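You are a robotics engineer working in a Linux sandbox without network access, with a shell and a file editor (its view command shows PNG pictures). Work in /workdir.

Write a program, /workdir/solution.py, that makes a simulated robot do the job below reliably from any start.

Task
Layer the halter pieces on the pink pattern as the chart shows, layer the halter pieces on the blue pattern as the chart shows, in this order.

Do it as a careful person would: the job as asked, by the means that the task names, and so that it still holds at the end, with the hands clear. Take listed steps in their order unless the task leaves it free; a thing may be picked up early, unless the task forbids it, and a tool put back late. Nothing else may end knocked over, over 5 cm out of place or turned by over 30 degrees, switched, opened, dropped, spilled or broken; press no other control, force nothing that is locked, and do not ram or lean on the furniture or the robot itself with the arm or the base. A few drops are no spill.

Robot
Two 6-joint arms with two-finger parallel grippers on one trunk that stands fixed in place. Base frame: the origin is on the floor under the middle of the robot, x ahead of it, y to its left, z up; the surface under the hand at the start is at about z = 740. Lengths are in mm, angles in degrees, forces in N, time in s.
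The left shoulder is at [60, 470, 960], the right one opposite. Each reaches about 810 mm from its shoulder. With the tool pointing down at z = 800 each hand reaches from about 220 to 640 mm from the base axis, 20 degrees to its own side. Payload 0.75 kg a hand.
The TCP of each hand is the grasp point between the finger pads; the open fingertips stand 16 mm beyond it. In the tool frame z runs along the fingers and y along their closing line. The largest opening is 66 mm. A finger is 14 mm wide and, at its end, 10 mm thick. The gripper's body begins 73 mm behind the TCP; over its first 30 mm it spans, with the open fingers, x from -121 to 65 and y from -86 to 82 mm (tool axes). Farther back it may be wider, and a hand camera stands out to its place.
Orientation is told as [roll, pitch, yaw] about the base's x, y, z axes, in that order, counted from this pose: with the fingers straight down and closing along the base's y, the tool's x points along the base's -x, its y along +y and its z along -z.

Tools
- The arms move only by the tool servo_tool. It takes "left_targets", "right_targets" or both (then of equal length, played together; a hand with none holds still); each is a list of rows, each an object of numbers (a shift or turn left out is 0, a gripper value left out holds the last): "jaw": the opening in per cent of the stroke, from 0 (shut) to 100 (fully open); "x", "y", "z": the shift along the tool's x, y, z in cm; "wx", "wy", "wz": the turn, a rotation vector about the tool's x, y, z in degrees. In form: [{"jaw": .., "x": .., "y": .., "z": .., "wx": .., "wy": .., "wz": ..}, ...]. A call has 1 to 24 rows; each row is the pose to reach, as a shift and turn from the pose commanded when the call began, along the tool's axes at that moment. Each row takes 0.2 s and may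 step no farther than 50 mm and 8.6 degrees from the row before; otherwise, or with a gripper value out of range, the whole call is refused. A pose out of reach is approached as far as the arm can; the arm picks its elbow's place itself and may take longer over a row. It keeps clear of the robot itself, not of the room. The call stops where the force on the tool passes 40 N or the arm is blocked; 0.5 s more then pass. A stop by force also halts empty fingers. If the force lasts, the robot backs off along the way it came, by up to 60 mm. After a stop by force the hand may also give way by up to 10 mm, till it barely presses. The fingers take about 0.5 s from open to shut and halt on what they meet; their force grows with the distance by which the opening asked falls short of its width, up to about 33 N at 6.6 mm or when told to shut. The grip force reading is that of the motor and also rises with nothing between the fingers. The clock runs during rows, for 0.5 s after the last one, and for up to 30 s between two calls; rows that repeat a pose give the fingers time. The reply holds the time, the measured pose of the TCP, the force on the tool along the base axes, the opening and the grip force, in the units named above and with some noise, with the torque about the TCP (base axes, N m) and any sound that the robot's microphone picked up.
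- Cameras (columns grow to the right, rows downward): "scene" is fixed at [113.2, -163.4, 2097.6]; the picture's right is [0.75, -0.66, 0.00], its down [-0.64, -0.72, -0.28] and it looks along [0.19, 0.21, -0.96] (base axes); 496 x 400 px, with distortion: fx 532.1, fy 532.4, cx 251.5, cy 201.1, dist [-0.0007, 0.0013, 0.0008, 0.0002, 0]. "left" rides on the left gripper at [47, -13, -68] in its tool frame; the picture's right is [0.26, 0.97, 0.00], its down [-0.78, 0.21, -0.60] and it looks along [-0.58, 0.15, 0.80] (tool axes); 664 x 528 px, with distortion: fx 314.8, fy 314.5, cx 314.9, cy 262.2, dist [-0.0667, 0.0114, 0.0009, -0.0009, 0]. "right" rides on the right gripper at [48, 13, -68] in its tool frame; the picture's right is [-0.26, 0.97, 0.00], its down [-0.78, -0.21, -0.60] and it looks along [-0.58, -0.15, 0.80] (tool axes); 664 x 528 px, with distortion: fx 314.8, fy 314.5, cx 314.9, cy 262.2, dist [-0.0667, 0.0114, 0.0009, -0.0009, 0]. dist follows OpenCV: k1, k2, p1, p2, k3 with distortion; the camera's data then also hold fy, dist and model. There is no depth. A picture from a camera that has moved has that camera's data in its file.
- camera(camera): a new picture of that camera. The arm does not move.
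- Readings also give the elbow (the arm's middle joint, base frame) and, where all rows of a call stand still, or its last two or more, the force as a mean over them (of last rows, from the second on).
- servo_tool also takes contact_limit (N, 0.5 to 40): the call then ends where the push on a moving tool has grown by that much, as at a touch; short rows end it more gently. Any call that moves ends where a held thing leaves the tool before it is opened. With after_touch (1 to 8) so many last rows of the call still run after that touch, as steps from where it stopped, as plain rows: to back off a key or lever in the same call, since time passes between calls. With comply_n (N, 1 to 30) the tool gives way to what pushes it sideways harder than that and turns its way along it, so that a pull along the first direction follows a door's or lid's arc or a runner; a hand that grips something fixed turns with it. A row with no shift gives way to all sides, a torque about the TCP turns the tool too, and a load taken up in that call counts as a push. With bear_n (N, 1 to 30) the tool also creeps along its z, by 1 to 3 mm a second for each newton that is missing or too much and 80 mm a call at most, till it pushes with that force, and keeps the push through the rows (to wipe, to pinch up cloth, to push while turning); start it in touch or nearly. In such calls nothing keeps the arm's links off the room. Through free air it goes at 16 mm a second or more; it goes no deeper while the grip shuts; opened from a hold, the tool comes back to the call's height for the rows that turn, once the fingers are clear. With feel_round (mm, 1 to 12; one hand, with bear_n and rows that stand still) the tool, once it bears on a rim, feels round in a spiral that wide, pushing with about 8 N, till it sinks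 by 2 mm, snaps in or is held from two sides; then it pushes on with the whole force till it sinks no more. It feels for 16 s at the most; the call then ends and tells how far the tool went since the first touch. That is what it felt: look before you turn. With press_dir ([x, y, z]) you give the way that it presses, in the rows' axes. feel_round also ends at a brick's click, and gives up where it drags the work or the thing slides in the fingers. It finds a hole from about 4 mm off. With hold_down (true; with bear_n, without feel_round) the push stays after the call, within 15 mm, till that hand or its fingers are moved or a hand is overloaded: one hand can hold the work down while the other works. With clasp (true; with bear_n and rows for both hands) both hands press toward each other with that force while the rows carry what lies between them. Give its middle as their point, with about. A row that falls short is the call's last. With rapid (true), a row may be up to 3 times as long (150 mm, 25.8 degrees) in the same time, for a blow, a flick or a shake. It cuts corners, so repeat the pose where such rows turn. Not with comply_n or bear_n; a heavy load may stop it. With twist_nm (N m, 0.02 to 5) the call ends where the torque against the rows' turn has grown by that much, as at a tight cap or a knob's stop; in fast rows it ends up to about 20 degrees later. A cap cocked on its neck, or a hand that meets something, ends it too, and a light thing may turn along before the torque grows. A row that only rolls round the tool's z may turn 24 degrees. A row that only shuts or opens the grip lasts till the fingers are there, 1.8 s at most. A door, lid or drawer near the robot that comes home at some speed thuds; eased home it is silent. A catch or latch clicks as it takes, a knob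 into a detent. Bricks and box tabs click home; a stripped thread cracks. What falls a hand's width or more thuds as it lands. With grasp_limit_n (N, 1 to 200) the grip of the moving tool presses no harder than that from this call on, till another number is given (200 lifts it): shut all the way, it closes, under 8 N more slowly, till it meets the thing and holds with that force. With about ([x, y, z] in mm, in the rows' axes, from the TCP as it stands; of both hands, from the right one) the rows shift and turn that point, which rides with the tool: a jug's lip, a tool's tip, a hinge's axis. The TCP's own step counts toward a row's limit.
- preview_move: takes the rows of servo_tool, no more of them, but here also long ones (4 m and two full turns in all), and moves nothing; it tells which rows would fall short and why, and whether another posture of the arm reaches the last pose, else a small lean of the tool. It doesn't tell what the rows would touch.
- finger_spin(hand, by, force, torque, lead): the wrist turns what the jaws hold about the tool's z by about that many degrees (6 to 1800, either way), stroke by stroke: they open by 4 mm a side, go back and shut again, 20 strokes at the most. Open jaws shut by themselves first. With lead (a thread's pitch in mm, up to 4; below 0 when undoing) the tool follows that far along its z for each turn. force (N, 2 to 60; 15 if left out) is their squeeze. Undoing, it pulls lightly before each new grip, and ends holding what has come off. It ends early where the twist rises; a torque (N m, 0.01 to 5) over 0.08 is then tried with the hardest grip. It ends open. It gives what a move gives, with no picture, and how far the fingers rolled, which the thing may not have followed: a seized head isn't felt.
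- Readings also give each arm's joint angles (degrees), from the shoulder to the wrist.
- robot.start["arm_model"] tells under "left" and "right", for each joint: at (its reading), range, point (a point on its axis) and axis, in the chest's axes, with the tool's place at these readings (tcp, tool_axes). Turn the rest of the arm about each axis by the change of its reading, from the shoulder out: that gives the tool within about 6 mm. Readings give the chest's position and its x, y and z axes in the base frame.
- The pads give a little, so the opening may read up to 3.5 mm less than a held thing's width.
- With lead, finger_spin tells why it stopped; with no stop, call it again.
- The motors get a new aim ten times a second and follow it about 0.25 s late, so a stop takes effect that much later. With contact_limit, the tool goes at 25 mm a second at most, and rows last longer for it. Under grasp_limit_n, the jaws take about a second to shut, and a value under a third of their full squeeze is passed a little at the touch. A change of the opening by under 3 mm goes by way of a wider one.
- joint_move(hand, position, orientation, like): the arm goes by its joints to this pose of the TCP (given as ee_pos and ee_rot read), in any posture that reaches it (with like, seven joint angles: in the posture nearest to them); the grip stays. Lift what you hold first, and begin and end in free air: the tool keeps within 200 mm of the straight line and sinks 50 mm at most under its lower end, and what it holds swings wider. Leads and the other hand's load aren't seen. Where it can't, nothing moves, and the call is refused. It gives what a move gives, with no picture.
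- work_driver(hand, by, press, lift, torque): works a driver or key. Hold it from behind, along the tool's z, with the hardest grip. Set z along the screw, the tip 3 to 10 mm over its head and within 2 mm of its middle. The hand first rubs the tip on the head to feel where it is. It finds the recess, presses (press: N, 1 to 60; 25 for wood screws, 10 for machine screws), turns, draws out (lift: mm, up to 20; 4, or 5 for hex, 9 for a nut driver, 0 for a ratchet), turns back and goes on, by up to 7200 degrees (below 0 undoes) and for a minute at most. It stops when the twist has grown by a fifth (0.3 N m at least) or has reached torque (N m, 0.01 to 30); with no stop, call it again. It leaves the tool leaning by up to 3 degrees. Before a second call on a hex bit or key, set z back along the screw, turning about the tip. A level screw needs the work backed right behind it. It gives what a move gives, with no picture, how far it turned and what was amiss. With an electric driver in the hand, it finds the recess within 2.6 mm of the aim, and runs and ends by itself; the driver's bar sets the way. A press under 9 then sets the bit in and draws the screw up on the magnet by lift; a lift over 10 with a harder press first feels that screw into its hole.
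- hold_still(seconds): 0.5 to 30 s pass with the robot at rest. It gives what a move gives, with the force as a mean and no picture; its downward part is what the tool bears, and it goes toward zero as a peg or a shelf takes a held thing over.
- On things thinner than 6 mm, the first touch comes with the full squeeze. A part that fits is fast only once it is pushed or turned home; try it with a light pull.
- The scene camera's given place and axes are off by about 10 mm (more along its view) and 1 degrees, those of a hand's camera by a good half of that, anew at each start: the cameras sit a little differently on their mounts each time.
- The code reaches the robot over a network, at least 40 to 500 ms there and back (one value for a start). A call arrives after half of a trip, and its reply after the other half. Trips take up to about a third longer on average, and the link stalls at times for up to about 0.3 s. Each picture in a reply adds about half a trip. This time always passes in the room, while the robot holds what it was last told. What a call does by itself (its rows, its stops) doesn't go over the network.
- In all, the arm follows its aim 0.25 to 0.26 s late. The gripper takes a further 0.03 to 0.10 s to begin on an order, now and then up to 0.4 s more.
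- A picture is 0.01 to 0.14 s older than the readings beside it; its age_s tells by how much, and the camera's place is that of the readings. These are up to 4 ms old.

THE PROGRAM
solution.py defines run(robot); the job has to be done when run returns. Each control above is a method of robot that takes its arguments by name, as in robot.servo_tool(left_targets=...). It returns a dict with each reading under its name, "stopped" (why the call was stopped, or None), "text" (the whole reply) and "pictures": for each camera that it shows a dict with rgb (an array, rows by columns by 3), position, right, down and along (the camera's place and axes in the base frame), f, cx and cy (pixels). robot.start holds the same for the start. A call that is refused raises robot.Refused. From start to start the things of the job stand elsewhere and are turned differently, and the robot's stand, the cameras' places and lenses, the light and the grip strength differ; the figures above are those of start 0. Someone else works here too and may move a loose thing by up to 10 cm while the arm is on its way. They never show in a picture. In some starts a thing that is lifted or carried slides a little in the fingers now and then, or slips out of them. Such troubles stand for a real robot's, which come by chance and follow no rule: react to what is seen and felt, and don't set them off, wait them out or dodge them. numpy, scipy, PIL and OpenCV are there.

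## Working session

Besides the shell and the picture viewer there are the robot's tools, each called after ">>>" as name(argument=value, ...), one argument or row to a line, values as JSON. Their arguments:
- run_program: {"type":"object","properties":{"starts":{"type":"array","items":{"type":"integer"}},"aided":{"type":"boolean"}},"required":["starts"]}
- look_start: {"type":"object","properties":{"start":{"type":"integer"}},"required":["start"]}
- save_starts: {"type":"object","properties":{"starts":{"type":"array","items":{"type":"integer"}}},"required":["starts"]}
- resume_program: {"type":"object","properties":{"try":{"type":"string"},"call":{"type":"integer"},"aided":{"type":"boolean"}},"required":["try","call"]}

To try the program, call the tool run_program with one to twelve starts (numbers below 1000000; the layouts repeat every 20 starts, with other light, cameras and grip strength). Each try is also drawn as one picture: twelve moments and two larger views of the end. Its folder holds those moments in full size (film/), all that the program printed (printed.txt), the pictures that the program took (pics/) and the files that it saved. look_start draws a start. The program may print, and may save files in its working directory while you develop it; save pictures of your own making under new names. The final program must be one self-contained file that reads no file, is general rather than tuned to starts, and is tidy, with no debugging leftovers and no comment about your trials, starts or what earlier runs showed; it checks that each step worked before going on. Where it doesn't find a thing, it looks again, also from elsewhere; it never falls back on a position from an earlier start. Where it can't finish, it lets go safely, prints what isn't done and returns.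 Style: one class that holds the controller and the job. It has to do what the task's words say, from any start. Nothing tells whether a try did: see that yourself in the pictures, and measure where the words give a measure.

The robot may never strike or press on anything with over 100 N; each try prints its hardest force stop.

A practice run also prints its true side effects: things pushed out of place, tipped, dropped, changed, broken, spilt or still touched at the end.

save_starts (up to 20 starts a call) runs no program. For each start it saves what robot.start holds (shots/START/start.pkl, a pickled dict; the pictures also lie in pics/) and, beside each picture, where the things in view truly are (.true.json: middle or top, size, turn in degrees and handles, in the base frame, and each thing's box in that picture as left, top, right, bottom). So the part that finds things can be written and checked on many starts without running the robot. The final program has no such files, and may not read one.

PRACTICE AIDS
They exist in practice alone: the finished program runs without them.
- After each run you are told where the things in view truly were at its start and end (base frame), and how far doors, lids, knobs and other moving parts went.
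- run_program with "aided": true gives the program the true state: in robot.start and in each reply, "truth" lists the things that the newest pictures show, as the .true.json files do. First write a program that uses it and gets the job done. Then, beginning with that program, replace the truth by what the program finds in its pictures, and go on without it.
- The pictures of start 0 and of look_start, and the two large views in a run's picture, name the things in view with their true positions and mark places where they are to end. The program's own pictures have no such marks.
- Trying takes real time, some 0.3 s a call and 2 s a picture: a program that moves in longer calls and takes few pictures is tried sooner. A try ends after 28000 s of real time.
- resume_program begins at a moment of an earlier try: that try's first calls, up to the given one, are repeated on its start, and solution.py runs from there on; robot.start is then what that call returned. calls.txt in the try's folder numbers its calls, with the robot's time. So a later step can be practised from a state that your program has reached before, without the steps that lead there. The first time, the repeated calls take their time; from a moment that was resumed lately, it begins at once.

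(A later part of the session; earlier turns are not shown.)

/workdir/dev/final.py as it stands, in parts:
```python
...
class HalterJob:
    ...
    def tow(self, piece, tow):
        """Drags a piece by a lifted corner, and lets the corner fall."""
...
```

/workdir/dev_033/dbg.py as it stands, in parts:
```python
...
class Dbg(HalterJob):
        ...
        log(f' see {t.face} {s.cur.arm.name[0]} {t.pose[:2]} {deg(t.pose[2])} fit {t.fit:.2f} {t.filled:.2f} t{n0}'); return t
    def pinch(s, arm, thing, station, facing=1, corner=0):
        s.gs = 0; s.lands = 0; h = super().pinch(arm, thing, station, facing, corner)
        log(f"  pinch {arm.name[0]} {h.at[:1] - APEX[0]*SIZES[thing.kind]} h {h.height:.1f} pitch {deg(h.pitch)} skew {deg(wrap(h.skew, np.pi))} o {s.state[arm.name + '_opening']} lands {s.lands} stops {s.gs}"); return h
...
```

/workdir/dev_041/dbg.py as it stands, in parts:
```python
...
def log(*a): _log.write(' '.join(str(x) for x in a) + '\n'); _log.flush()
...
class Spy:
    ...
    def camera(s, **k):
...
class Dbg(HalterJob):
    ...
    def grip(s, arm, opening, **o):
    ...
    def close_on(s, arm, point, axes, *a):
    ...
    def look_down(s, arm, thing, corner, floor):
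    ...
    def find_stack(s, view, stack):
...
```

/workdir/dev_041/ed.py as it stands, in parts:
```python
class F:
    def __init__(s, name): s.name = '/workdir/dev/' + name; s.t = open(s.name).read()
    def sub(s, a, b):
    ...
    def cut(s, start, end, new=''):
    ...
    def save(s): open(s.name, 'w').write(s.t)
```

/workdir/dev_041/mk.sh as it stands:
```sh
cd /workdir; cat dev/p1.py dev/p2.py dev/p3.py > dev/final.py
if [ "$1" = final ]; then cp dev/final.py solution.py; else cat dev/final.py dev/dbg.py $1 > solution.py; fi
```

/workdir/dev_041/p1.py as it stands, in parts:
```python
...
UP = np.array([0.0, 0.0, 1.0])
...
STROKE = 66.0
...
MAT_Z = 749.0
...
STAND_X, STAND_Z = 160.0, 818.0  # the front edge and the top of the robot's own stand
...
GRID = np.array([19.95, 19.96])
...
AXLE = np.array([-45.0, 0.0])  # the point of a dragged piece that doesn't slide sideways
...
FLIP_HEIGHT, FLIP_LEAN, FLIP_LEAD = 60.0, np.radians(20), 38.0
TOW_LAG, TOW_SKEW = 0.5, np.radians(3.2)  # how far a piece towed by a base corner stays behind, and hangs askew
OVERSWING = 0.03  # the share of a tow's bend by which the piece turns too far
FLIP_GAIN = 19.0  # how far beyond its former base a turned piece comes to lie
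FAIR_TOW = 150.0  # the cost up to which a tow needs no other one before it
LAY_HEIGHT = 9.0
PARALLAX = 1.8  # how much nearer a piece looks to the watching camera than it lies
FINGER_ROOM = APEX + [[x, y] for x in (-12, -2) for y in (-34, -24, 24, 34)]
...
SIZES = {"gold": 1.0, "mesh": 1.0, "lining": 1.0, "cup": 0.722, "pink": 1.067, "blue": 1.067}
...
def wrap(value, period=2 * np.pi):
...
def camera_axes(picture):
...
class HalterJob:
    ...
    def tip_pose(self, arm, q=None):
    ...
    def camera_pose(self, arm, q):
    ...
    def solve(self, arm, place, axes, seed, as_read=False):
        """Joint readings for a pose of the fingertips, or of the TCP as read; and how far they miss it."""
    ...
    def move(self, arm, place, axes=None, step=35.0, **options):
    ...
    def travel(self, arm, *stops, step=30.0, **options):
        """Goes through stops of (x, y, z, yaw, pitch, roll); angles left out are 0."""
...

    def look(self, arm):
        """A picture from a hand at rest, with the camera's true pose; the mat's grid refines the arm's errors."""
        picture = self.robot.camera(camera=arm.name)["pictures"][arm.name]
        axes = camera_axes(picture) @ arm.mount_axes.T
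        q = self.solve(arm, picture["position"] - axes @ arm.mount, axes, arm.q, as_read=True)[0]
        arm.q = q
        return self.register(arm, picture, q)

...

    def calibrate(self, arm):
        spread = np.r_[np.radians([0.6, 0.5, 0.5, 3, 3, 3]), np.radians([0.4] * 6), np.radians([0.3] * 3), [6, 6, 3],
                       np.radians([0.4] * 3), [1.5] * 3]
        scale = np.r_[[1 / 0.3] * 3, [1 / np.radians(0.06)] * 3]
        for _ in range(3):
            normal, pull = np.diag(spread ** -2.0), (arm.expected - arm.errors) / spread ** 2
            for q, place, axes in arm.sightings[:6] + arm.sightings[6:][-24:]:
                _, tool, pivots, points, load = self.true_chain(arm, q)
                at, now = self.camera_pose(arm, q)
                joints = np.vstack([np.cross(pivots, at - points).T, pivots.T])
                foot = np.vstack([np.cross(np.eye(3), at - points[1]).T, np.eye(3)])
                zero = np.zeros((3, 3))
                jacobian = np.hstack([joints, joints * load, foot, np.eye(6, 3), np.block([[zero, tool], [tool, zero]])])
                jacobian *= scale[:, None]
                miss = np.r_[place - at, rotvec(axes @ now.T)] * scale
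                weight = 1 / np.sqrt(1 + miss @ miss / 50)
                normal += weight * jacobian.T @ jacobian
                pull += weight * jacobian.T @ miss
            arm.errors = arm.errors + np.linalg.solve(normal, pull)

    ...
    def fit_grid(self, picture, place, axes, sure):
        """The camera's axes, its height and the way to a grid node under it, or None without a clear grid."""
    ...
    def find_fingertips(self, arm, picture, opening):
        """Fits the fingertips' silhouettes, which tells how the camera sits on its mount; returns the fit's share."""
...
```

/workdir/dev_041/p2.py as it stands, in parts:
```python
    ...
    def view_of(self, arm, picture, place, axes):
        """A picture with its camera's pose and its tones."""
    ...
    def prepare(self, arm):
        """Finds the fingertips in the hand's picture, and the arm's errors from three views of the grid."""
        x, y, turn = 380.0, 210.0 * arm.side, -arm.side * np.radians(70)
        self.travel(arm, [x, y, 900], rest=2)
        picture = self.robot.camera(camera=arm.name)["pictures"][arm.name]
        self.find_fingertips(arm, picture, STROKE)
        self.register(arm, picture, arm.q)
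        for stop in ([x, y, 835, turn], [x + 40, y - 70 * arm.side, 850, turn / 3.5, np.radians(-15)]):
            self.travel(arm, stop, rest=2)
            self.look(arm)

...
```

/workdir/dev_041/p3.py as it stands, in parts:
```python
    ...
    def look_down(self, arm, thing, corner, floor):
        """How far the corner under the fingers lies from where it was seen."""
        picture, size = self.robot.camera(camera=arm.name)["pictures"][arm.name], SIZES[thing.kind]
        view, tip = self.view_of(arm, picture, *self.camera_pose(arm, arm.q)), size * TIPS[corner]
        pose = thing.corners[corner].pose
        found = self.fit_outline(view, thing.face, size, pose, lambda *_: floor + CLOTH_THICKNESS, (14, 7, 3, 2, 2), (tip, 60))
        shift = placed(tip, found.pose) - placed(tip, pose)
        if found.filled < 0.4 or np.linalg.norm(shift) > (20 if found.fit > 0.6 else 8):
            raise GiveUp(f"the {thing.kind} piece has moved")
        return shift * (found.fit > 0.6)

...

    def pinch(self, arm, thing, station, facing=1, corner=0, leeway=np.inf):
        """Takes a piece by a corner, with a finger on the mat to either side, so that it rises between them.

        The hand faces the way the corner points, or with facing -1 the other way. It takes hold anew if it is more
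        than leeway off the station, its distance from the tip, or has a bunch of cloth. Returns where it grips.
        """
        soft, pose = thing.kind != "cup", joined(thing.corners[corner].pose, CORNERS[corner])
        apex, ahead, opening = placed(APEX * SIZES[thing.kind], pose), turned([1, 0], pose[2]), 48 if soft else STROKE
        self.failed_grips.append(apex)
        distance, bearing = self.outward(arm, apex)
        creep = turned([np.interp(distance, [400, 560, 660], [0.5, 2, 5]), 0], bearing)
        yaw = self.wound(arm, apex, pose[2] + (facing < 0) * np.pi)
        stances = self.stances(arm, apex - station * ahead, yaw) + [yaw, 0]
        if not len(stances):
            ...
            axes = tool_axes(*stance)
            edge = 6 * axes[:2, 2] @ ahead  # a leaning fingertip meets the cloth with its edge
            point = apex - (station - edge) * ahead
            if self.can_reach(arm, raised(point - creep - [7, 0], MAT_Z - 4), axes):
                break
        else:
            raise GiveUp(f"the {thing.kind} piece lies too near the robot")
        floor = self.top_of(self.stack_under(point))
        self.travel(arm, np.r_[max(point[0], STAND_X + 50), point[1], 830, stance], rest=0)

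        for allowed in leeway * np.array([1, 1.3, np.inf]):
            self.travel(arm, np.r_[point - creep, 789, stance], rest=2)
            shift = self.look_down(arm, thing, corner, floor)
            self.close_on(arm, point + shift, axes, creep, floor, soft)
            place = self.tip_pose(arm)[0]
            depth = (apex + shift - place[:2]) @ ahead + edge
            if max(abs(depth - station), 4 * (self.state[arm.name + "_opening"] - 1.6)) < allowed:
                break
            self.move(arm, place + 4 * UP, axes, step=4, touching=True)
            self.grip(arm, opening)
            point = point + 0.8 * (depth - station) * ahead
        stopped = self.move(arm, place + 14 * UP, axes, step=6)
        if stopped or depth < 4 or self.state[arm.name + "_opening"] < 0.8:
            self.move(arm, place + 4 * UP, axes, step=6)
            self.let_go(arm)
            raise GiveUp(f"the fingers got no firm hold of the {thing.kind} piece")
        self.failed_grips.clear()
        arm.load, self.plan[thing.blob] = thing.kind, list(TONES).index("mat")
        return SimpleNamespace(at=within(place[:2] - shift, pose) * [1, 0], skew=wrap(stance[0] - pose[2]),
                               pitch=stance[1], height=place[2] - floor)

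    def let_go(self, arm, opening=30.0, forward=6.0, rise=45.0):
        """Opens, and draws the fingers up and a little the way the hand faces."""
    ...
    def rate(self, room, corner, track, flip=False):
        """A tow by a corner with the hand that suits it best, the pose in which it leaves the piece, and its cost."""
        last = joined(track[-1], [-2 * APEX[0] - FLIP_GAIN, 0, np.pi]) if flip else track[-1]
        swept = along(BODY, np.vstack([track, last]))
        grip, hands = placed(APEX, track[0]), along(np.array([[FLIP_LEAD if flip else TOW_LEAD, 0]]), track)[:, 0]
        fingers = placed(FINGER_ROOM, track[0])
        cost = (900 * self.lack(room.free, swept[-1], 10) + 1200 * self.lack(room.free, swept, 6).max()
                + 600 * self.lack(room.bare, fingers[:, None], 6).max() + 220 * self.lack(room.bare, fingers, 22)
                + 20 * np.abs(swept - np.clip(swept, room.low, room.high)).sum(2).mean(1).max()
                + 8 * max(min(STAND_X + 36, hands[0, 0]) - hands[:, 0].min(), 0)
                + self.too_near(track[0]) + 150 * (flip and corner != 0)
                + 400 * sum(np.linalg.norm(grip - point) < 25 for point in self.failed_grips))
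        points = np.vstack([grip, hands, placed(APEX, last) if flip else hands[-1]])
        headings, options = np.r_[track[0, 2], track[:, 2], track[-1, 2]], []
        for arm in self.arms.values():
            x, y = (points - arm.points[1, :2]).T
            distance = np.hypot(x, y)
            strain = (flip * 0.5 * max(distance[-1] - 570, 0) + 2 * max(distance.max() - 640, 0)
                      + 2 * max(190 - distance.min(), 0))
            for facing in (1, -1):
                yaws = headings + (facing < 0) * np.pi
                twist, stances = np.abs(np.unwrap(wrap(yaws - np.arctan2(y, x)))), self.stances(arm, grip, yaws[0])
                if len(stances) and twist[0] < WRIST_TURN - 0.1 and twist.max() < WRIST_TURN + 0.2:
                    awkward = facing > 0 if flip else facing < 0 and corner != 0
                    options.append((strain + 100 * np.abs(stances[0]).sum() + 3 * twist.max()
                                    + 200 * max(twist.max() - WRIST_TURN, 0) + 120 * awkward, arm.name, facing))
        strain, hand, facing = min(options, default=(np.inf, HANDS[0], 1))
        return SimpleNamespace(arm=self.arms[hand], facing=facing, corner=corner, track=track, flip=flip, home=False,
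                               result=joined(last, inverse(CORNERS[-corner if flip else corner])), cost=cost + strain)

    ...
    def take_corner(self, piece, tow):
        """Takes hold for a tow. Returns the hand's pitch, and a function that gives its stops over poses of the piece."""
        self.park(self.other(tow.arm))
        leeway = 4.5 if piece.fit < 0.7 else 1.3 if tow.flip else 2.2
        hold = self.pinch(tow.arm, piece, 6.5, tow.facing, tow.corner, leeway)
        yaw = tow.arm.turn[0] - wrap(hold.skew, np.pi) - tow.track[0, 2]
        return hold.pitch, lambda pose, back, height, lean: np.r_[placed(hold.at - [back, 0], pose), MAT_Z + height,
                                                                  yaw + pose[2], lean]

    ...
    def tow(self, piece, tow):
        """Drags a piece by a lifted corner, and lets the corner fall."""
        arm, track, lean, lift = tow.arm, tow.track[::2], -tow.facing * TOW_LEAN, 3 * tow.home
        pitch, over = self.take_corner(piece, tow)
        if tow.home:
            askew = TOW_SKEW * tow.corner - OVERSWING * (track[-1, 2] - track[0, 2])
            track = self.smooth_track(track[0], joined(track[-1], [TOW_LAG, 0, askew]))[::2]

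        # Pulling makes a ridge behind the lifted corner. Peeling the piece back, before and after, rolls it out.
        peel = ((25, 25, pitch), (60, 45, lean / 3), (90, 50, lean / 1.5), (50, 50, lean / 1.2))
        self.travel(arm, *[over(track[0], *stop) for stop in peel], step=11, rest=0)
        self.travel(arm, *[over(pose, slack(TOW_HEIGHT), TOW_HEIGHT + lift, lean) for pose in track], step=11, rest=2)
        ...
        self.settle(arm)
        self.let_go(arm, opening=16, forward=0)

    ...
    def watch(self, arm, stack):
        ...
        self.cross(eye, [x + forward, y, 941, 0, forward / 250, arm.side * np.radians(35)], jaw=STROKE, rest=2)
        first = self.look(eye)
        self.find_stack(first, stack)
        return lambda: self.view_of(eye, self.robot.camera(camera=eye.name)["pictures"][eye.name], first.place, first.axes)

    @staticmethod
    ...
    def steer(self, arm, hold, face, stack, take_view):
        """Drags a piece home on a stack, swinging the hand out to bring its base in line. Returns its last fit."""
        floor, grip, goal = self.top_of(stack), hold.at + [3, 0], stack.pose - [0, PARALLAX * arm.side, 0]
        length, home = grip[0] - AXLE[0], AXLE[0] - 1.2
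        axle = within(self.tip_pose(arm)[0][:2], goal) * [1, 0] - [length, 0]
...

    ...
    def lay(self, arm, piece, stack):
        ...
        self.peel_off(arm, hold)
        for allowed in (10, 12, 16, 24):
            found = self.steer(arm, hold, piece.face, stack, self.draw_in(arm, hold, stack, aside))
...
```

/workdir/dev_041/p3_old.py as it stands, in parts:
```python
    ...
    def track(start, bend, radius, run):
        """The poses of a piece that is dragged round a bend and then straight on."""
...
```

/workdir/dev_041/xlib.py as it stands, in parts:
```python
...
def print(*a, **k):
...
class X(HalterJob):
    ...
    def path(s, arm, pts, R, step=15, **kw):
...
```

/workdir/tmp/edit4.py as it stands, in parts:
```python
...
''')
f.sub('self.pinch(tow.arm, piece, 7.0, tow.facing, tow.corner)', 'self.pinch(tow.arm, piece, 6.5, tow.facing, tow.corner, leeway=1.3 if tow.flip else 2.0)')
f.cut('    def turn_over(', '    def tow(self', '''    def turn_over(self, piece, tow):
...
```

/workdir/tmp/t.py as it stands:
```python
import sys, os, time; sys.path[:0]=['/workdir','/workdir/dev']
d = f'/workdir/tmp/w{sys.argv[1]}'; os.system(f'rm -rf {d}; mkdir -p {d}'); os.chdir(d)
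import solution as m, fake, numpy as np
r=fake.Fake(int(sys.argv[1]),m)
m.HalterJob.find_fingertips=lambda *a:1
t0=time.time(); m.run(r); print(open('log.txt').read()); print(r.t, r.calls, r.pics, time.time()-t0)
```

```bash
cd /workdir; grep -H "slipped\|has moved\|stack moved" runs/03[0-9]_*/log.txt runs/04*/log.txt | cut -c6-140; cat > tmp/gr.py <<'E'
import re,glob,numpy as np
for f in sorted(glob.glob('/workdir/runs/0[34][0-9]_start*/log.txt')):
    r=int(f.split('/')[-2][:3])
    if r not in (37,38,39,41): continue
    L=open(f).read().split('\n'); tow=None; pin=None
    for l in L:
        m=re.match(r'  tow (\w+) (\w) corner (-?\d) facing (-?\d)',l)
        if m: tow=m.groups(); pin=None
        if tow and (l.startswith('  pinch') or l.startswith('  nopinch')): pin=re.findall(r'([+-]\d\.\d)/(\d\.\d)',l)
        m=re.match(r' see (?:plain|glitter).* fit (\S+)',l) or re.match(r'LIES \w+ plain.*ptp (\S+)',l) or re.match(r'LIES \w+ plain.*whole (\S+)',l)
        if m and tow and pin:
            print(tow[0],f"{6.5+float(pin[0][0])*int(tow[3]):.1f}",pin[0][1],'n',len(pin),'res',m.group(1),f.split('/')[-2]); tow=None
E
python tmp/gr.py | sort -k1,1 -k2,2n | awk '{printf "%s %s/%s n%s %s | ", substr($1,1,1),$2,$3,$5,$7} END{print ""}'
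```

```text
031_start0/log.txt:  stack moved [-0.2  2.9] 0.3 0.62
031_start0/log.txt:  stack moved [ 0.3 -2.9] -0.0 0.61
031_start0/log.txt:  stack moved [0.1 2.6] -0.1 0.56
031_start0/log.txt:  stack moved [ 0.2 -2.1] 0.1 0.51
031_start0/log.txt:  stack moved [-0.2  2.1] -0.3 0.49
031_start0/log.txt:  stack moved [ 0.4 -2.7] 0.4 0.51
031_start0/log.txt:  stack moved [-0.8  1.6] -0.1 0.74
031_start0/log.txt:  stack moved [ 0.5 -1.8] -0.1 0.64
031_start0/log.txt:  stack moved [-0.  -1.7] -0.1 0.45
031_start0/log.txt:  stack moved [-0.5 -1. ] 1.2 0.48
031_start1/log.txt:  stack moved [0.1 1.5] 0.8 0.59
031_start1/log.txt:  stack moved [0.2 1.6] 0.2 0.76
031_start16/log.txt:  stack moved [-1.1 -1.1] -0.1 0.63
031_start2/log.txt:  stack moved [0.2 1.6] -0.1 0.63
031_start2/log.txt:  stack moved [-0.1 -1.5] 0.2 0.48
031_start2/log.txt:  stack moved [0.1 1.5] -0.2 0.62
031_start2/log.txt:  stack moved [-0.9  1.5] -0.1 0.75
031_start2/log.txt:  stack moved [ 0.6 -1.7] -0.2 0.70
031_start3/log.txt:  stack moved [0.3 1.8] 0.1 0.68
031_start3/log.txt:  stack moved [-0.4 -1.7] 0.1 0.55
031_start3/log.txt:  stack moved [22.7 15.1] -4.9 0.53
031_start3/log.txt:  stack moved [-1.2  1.5] 0.5 0.67
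031_start4/log.txt:  stack moved [-0.6 -1.4] -0.3 0.65
032_start6/log.txt:TROUBLE <run_path>.Dropped: the gold piece slipped from the fingers
033_start35/log.txt:TROUBLE <run_path>.GiveUp: the gold piece has moved
033_start35/log.txt:TROUBLE <run_path>.GiveUp: the gold piece has moved
033_start36/log.txt:TROUBLE <run_path>.GiveUp: the gold piece has moved
033_start36/log.txt:TROUBLE <run_path>.GiveUp: the gold piece has moved
033_start36/log.txt:TROUBLE <run_path>.GiveUp: the gold piece has moved
037_start42/log.txt:TROUBLE <run_path>.GiveUp: the gold piece has moved
037_start42/log.txt:TROUBLE <run_path>.GiveUp: the gold piece has moved
037_start42/log.txt:TROUBLE <run_path>.GiveUp: the gold piece has moved
037_start42/log.txt:TROUBLE <run_path>.GiveUp: the gold piece has moved
037_start42/log.txt:TROUBLE <run_path>.GiveUp: the gold piece has moved
037_start42/log.txt:TROUBLE <run_path>.GiveUp: the gold piece has moved
037_start42/log.txt:TROUBLE <run_path>.GiveUp: the gold piece has moved
037_start42/log.txt:TROUBLE <run_path>.GiveUp: the gold piece has moved
040_start15/log.txt:  stack moved [-51.2   4.1] -116.2 0.55
040_start5/log.txt:TROUBLE <run_path>.GiveUp: the gold piece has moved
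040_start5/log.txt:TROUBLE <run_path>.GiveUp: the gold piece has moved
041_start61/log.txt:TROUBLE <run_path>.GiveUp: the gold piece has moved
f 4.3/1.4 n2 0.97 | f 4.4/1.7 n2 0.95 | f 4.8/1.9 n3 0.70 | f 5.0/1.7 n2 0.95 | f 5.1/1.6 n2 0.92 | f 5.1/1.6 n3 0.97 | f 5.3/1.6 n1 0.51 | f 5.3/1.6 n1 0.91 | f 5.4/2.1 n2 0.44 | f 5.5/1.5 n1 0.98 | f 5.5/1.5 n1 0.98 | f 5.5/1.8 n1 0.48 | f 5.5/2.0 n2 0.95 | f 5.7/1.4 n1 0.97 | f 5.7/1.9 n1 0.64 | f 5.8/1.7 n1 0.98 | f 5.9/1.6 n1 0.98 | f 5.9/1.8 n1 0.97 | f 5.9/1.9 n1 0.94 | f 6.0/1.6 n1 0.97 | f 6.2/1.9 n1 0.98 | f 6.3/1.9 n1 0.94 | f 6.4/1.5 n1 0.97 | f 6.5/1.8 n1 0.97 | f 6.5/2.0 n2 0.61 | f 6.6/1.6 n1 0.97 | f 6.7/1.6 n1 0.97 | f 6.7/1.7 n1 0.98 | f 6.7/1.8 n1 0.98 | f 6.8/1.8 n1 0.98 | f 6.8/1.9 n1 0.96 | f 6.8/2.1 n3 0.91 | f 7.0/1.5 n1 0.98 | f 7.0/1.6 n1 0.96 | f 7.0/1.9 n1 0.97 | f 7.1/1.9 n1 0.72 | f 7.2/1.6 n1 0.98 | f 7.3/1.7 n1 0.89 | f 7.3/2.2 n3 0.51 | f 7.5/1.8 n1 0.95 | f 7.5/2.2 n3 0.90 | f 8.3/1.8 n3 0.93 | f 8.4/1.3 n2 0.98 | f 8.4/1.9 n2 0.93 | f 8.8/2.2 n3 0.88 | f 9.3/2.0 n3 0.94 | f 10.2/2.4 n3 0.35 | h 3.9/1.2 n2 17.6 | h 4.0/0.7 n1 0.60 | h 4.1/1.0 n3 0.72 | h 4.8/1.4 n1 0.70 | h 4.8/1.5 n1 1.6 | h 5.2/1.7 n1 1.3 | h 5.4/1.4 n1 0.78 | h 5.4/1.5 n1 7.4 | h 5.5/1.4 n1 1.6 | h 5.5/1.8 n1 0.5 | h 5.7/1.5 n1 0.5 | h 5.9/1.7 n1 0.52 | h 6.0/1.3 n1 1.5 | h 6.0/1.4 n1 0.81 | h 6.0/1.8 n1 0.5 | h 6.1/1.3 n1 0.65 | h 6.1/1.5 n1 0.61 | h 6.1/1.7 n1 0.5 | h 6.2/1.1 n1 0.84 | h 6.2/1.6 n1 0.68 | h 6.3/1.4 n1 0.62 | h 6.3/1.4 n1 2.4 | h 6.3/1.7 n1 0.88 | h 6.6/1.7 n1 0.74 | h 6.8/1.7 n1 0.8 | h 6.9/1.6 n1 1.0 | h 7.1/1.9 n1 0.8 | h 7.2/1.3 n1 1.2 | h 7.2/1.6 n1 3.3 | h 7.3/1.5 n1 0.69 | h 7.3/1.7 n1 0.6 | h 7.3/1.7 n1 0.73 | h 7.4/1.2 n1 0.9 | h 7.4/1.5 n1 0.61 | h 7.5/1.7 n1 0.5 | h 7.5/1.8 n1 0.5 | h 7.6/1.4 n1 0.71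 | h 7.6/1.7 n1 0.16 | h 7.7/1.5 n1 0.62 | h 7.7/1.8 n1 0.7 | h 7.8/1.3 n1 0.3 | h 7.9/1.5 n1 0.72 | h 8.3/1.7 n1 1.8 | h 8.7/1.5 n2 0.78 | h 8.9/1.8 n3 0.63 | h 9.3/1.6 n2 0.9 | s 4.9/1.7 n1 0.92 | s 5.3/1.4 n1 0.88 | s 5.7/1.4 n1 0.87 | s 5.8/1.3 n1 0.92 | s 6.4/1.3 n1 0.95 | s 6.4/1.5 n1 0.90 | s 6.5/1.8 n1 0.27 | s 6.6/1.5 n1 0.93 | s 6.7/1.8 n1 0.69 | s 6.9/1.6 n1 0.87 | s 7.1/1.1 n1 0.95 | s 7.1/1.6 n1 0.82 | s 7.1/1.7 n1 0.51 | s 7.1/2.0 n1 0.26 | s 7.4/1.6 n1 0.89 | s 7.9/1.5 n1 0.77 | s 8.3/1.5 n1 0.61 | s 8.6/1.4 n1 0.84 | s 8.8/1.8 n2 0.48 | 
```

```bash
cd /workdir; cat > tmp/e42.py <<'E'
import sys; sys.path.insert(0,'/workdir/dev')
from ed import F
f=F('p1.py')
f.sub('''TOW_LAG, TOW_SKEW = 0.5, np.radians(3.2)  # how far a piece towed by a base corner stays behind, and hangs askew
OVERSWING = 0.03  # the share of a tow's bend by which the piece turns too far
''','''TOW_LAG, TOW_SKEW = 1.7, np.radians(2.5)  # how far a piece towed straight by a base corner stays behind, and askew
''')
f.sub('PARALLAX = 1.8  # how much nearer a piece looks to the watching camera than it lies','PARALLAX = 0.9  # how much farther from the watching camera a piece looks than it lies')
f.cut('    def look(self, arm):','    def calibrate(self, arm):','''    def take_picture(self, arm):
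        """A hand's picture. The arm may still be settling, so its joints are reckoned anew from the picture's data."""
        picture = self.robot.camera(camera=arm.name)["pictures"][arm.name]
        axes = camera_axes(picture) @ arm.mount_axes.T
        arm.q = self.solve(arm, picture["position"] - axes @ arm.mount, axes, arm.q, as_read=True)[0]
        return picture

    def look(self, arm, learn=True):
        return self.register(arm, self.take_picture(arm), learn)

    def register(self, arm, picture, learn=True):
        """A view with the camera's true pose, as the mat's grid tells it. From that the arm's errors are learnt."""
        place, axes = self.camera_pose(arm, arm.q)
        found = self.fit_grid(picture, place, axes, sure=len(arm.sightings) >= 3)
        if found is not None:
            axes, height, node = found
            if self.grid_origin is None:
                self.grid_origin = place[:2] + node
            place = np.r_[place[:2] + wrap(self.grid_origin - place[:2] - node, GRID), MAT_Z + height]
            if learn:
                arm.sightings.append((arm.q, place, axes))
                self.calibrate(arm)
        return self.view_of(arm, picture, place, axes)

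''')
f.save()
f=F('p2.py')
f.sub('''        picture = self.robot.camera(camera=arm.name)["pictures"][arm.name]
        self.find_fingertips(arm, picture, STROKE)
        self.register(arm, picture, arm.q)''','''        picture = self.take_picture(arm)
        self.find_fingertips(arm, picture, STROKE)
        self.register(arm, picture)''')
f.save()
f=F('p3.py')
f.sub('''picture, size = self.robot.camera(camera=arm.name)["pictures"][arm.name], SIZES[thing.kind]''','''picture, size = self.take_picture(arm), SIZES[thing.kind]''')
f.sub('corner=0, leeway=np.inf):','corner=0):')
f.sub('''        The hand faces the way the corner points, or with facing -1 the other way. It takes hold anew if it is more
        than leeway off the station, its distance from the tip, or has a bunch of cloth. Returns where it grips.
''','''        The hand faces the way the corner points, or with facing -1 the other way. The station is its distance from
        the tip. Returns where it grips.
''')
f.cut('''        self.travel(arm, np.r_[max(point[0], STAND_X + 50), point[1], 830, stance], rest=0)''','''            self.move(arm, place + 4 * UP, axes, step=6)
            self.let_go(arm)''','''        self.travel(arm, np.r_[max(point[0], STAND_X + 50), point[1], 830, stance], rest=0)
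        self.travel(arm, np.r_[point - creep, 789, stance], rest=2)
        shift = self.look_down(arm, thing, corner, floor)
        self.close_on(arm, point + shift, axes, creep, floor, soft)
        place = self.tip_pose(arm)[0]
        depth = (apex + shift - place[:2]) @ ahead + edge
        stopped = self.move(arm, place + 14 * UP, axes, step=6)
        if stopped or depth < 3 or self.state[arm.name + "_opening"] < 0.8:
''')
f.sub('''        leeway = 4.5 if piece.fit < 0.7 else 1.3 if tow.flip else 2.2
''','')
f.sub('tow.facing, tow.corner, leeway)','tow.facing, tow.corner)')
f.sub('''400 * sum(np.linalg.norm(grip - point) < 25 for point in self.failed_grips))''','''400 * max(sum(np.linalg.norm(grip - point) < 25 for point in self.failed_grips) - 1, 0))''')
f.sub('askew = TOW_SKEW * tow.corner - OVERSWING * (track[-1, 2] - track[0, 2])','askew = TOW_SKEW * tow.corner * np.cos(track[-1, 2] - track[0, 2])')
f.sub('''        first = self.look(eye)
        self.find_stack(first, stack)
        return lambda: self.view_of(eye, self.robot.camera(camera=eye.name)["pictures"][eye.name], first.place, first.axes)
''','''        self.find_stack(self.look(eye), stack)
        return lambda: self.look(eye, learn=False)
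''')
f.sub('stack.pose - [0, PARALLAX * arm.side, 0]','stack.pose + [0, PARALLAX * arm.side, 0]')
f.sub('''        length, home = grip[0] - AXLE[0], AXLE[0] - 1.2''','''        length, home = grip[0] - AXLE[0], AXLE[0]''')
f.sub('for allowed in (10, 12, 16, 24):','for allowed in (9, 11, 15, 24):')
f.save()
E
cat dev/ed.py; python tmp/e42.py; sh dev/mk.sh; sed -n '/def pinch/,/def let_go/p' dev/p3.py; grep -n "register\|\.look(" dev/dbg.py tmp/t.py
```

```text
class F:
    def __init__(s, name): s.name = '/workdir/dev/' + name; s.t = open(s.name).read()
    def sub(s, a, b):
        assert s.t.count(a) == 1, (s.t.count(a), a); s.t = s.t.replace(a, b); return s
    def cut(s, start, end, new=''):
        i = s.t.index(start); j = s.t.index(end, i); s.t = s.t[:i] + new + s.t[j:]; return s
    def save(s): open(s.name, 'w').write(s.t)
    def pinch(self, arm, thing, station, facing=1, corner=0):
        """Takes a piece by a corner, with a finger on the mat to either side, so that it rises between them.

        The hand faces the way the corner points, or with facing -1 the other way. The station is its distance from
        the tip. Returns where it grips.
        """
        soft, pose = thing.kind != "cup", joined(thing.corners[corner].pose, CORNERS[corner])
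        apex, ahead, opening = placed(APEX * SIZES[thing.kind], pose), turned([1, 0], pose[2]), 48 if soft else STROKE
        self.failed_grips.append(apex)
        distance, bearing = self.outward(arm, apex)
        creep = turned([np.interp(distance, [400, 560, 660], [0.5, 2, 5]), 0], bearing)
        yaw = self.wound(arm, apex, pose[2] + (facing < 0) * np.pi)
        stances = self.stances(arm, apex - station * ahead, yaw) + [yaw, 0]
        if not len(stances):
            raise GiveUp(f"the {thing.kind} piece is out of reach")
        self.cross(arm, np.r_[max(apex[0], STAND_X + 70), apex[1], 860, stances[0]], jaw=opening, rest=0)
        for stance in stances:
            axes = tool_axes(*stance)
            edge = 6 * axes[:2, 2] @ ahead  # a leaning fingertip meets the cloth with its edge
            point = apex - (station - edge) * ahead
            if self.can_reach(arm, raised(point - creep - [7, 0], MAT_Z - 4), axes):
                break
        else:
            raise GiveUp(f"the {thing.kind} piece lies too near the robot")
        floor = self.top_of(self.stack_under(point))
        self.travel(arm, np.r_[max(point[0], STAND_X + 50), point[1], 830, stance], rest=0)
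        self.travel(arm, np.r_[point - creep, 789, stance], rest=2)
        shift = self.look_down(arm, thing, corner, floor)
        self.close_on(arm, point + shift, axes, creep, floor, soft)
        place = self.tip_pose(arm)[0]
        depth = (apex + shift - place[:2]) @ ahead + edge
        stopped = self.move(arm, place + 14 * UP, axes, step=6)
        if stopped or depth < 3 or self.state[arm.name + "_opening"] < 0.8:
            self.move(arm, place + 4 * UP, axes, step=6)
            self.let_go(arm)
            raise GiveUp(f"the fingers got no firm hold of the {thing.kind} piece")
        self.failed_grips.clear()
        arm.load, self.plan[thing.blob] = thing.kind, list(TONES).index("mat")
        return SimpleNamespace(at=within(place[:2] - shift, pose) * [1, 0], skew=wrap(stance[0] - pose[2]),
                               pitch=stance[1], height=place[2] - floor)

    def let_go(self, arm, opening=30.0, forward=6.0, rise=45.0):
```

```bash
cd /workdir; OMP_NUM_THREADS=1 timeout 400 python tmp/t.py 1 2>&1 | tail -25 | cut -c1-170; rm -rf dev_042; cp -r dev dev_042
```

```text
 see glitter r [487.5 -30.1] 180.0 fit 0.99 top 750 t312 pic 37
  tow flip r corner 0 facing -1 bend 12.0 cost 173 to [399.9 -51.8] 12.0
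  pinch r [-5.2] h -0.0 pitch 0.0 skew 0.0 o 1.5 lands 1 stops 0 +1.3/1.5
 see plain r [395.6 -53.2] 12.0 fit 0.99 top 750 t351 pic 40
  tow home r corner -1 facing 1 bend -12.0 cost 24 to [ 311.4 -202.4] -0.0
  pinch r [-5.6] h -0.0 pitch 0.0 skew 0.0 o 1.5 lands 1 stops 0 -0.9/1.5
LIES blue plain [[-5, -5], [1, -1], [-4, 3]] f whole 0.64 0.98 ptp 0.3 rim 0.85 true [-3. -2.] top 750 pic 43
RESULT blue gold True 397
 see mesh r [ 311.7 -375.8] 0.0 fit 0.98 top 750 t397 pic 44
  pinch r [-8.5] h -0.0 pitch 0.0 skew 0.0 o 1.5 lands 1 stops 0 +0.5/1.5
  steer -52/+4.4/+2 f73,100 | -33/+2.4/-10 f78,98* | -19/+1.1/-11 f80,100* | -9/-0.0/-14 f74,100* | -3/+1.3/-2 f89,100 | 1/+1.2/-2 f80,100*
LIES blue mesh [[0, -6], [5, -3], [1, -2]] f whole 0.72 0.95 ptp 1.0 rim 0.60 true [ 2. -5.] top 750/750 pic 53
RESULT blue mesh True 457
 see lining r [ 487.7 -202.8] 0.0 fit 0.99 top 750 t457 pic 54
  pinch r [-10.] h -0.0 pitch 0.0 skew 0.0 o 1.5 lands 1 stops 0 +2.0/1.5
  steer -52/+4.3/+1 f71,94 | -32/+2.2/-9 f73,90* | -19/+1.2/-10 f70,98* | -9/+2.2/-13 f64,100 | -3/+2.0/-2 f89,100* | 1/+2.5/-1 f70,100*
LIES blue lining [[-1, -6], [5, -3], [1, -1]] f whole 0.71 0.97 ptp 0.5 rim 0.61 true [ 2. -5.] top 750/750/750 pic 63
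RESULT blue lining True 518
 see cup r [ 487.8 -375.8] 0.0 fit 0.97 top 750 t518 pic 64
  cupheld [-0.4 -0.1] 0.3 f 0.99 1.00
  pinch r [-11.4] h -0.0 pitch 0.0 skew 0.0 o 1.5 lands 1 stops 0 +1.4/1.5
  cupheld [-4.7  1.9] 0.5 f 0.74 0.99
RESULT blue cup True [ 0.3 -0.9] -0.2 f 0.65 true [-3.  0.] top 750/750/750/750 t562

564.5999999999943 273 78 77.47195982933044
```

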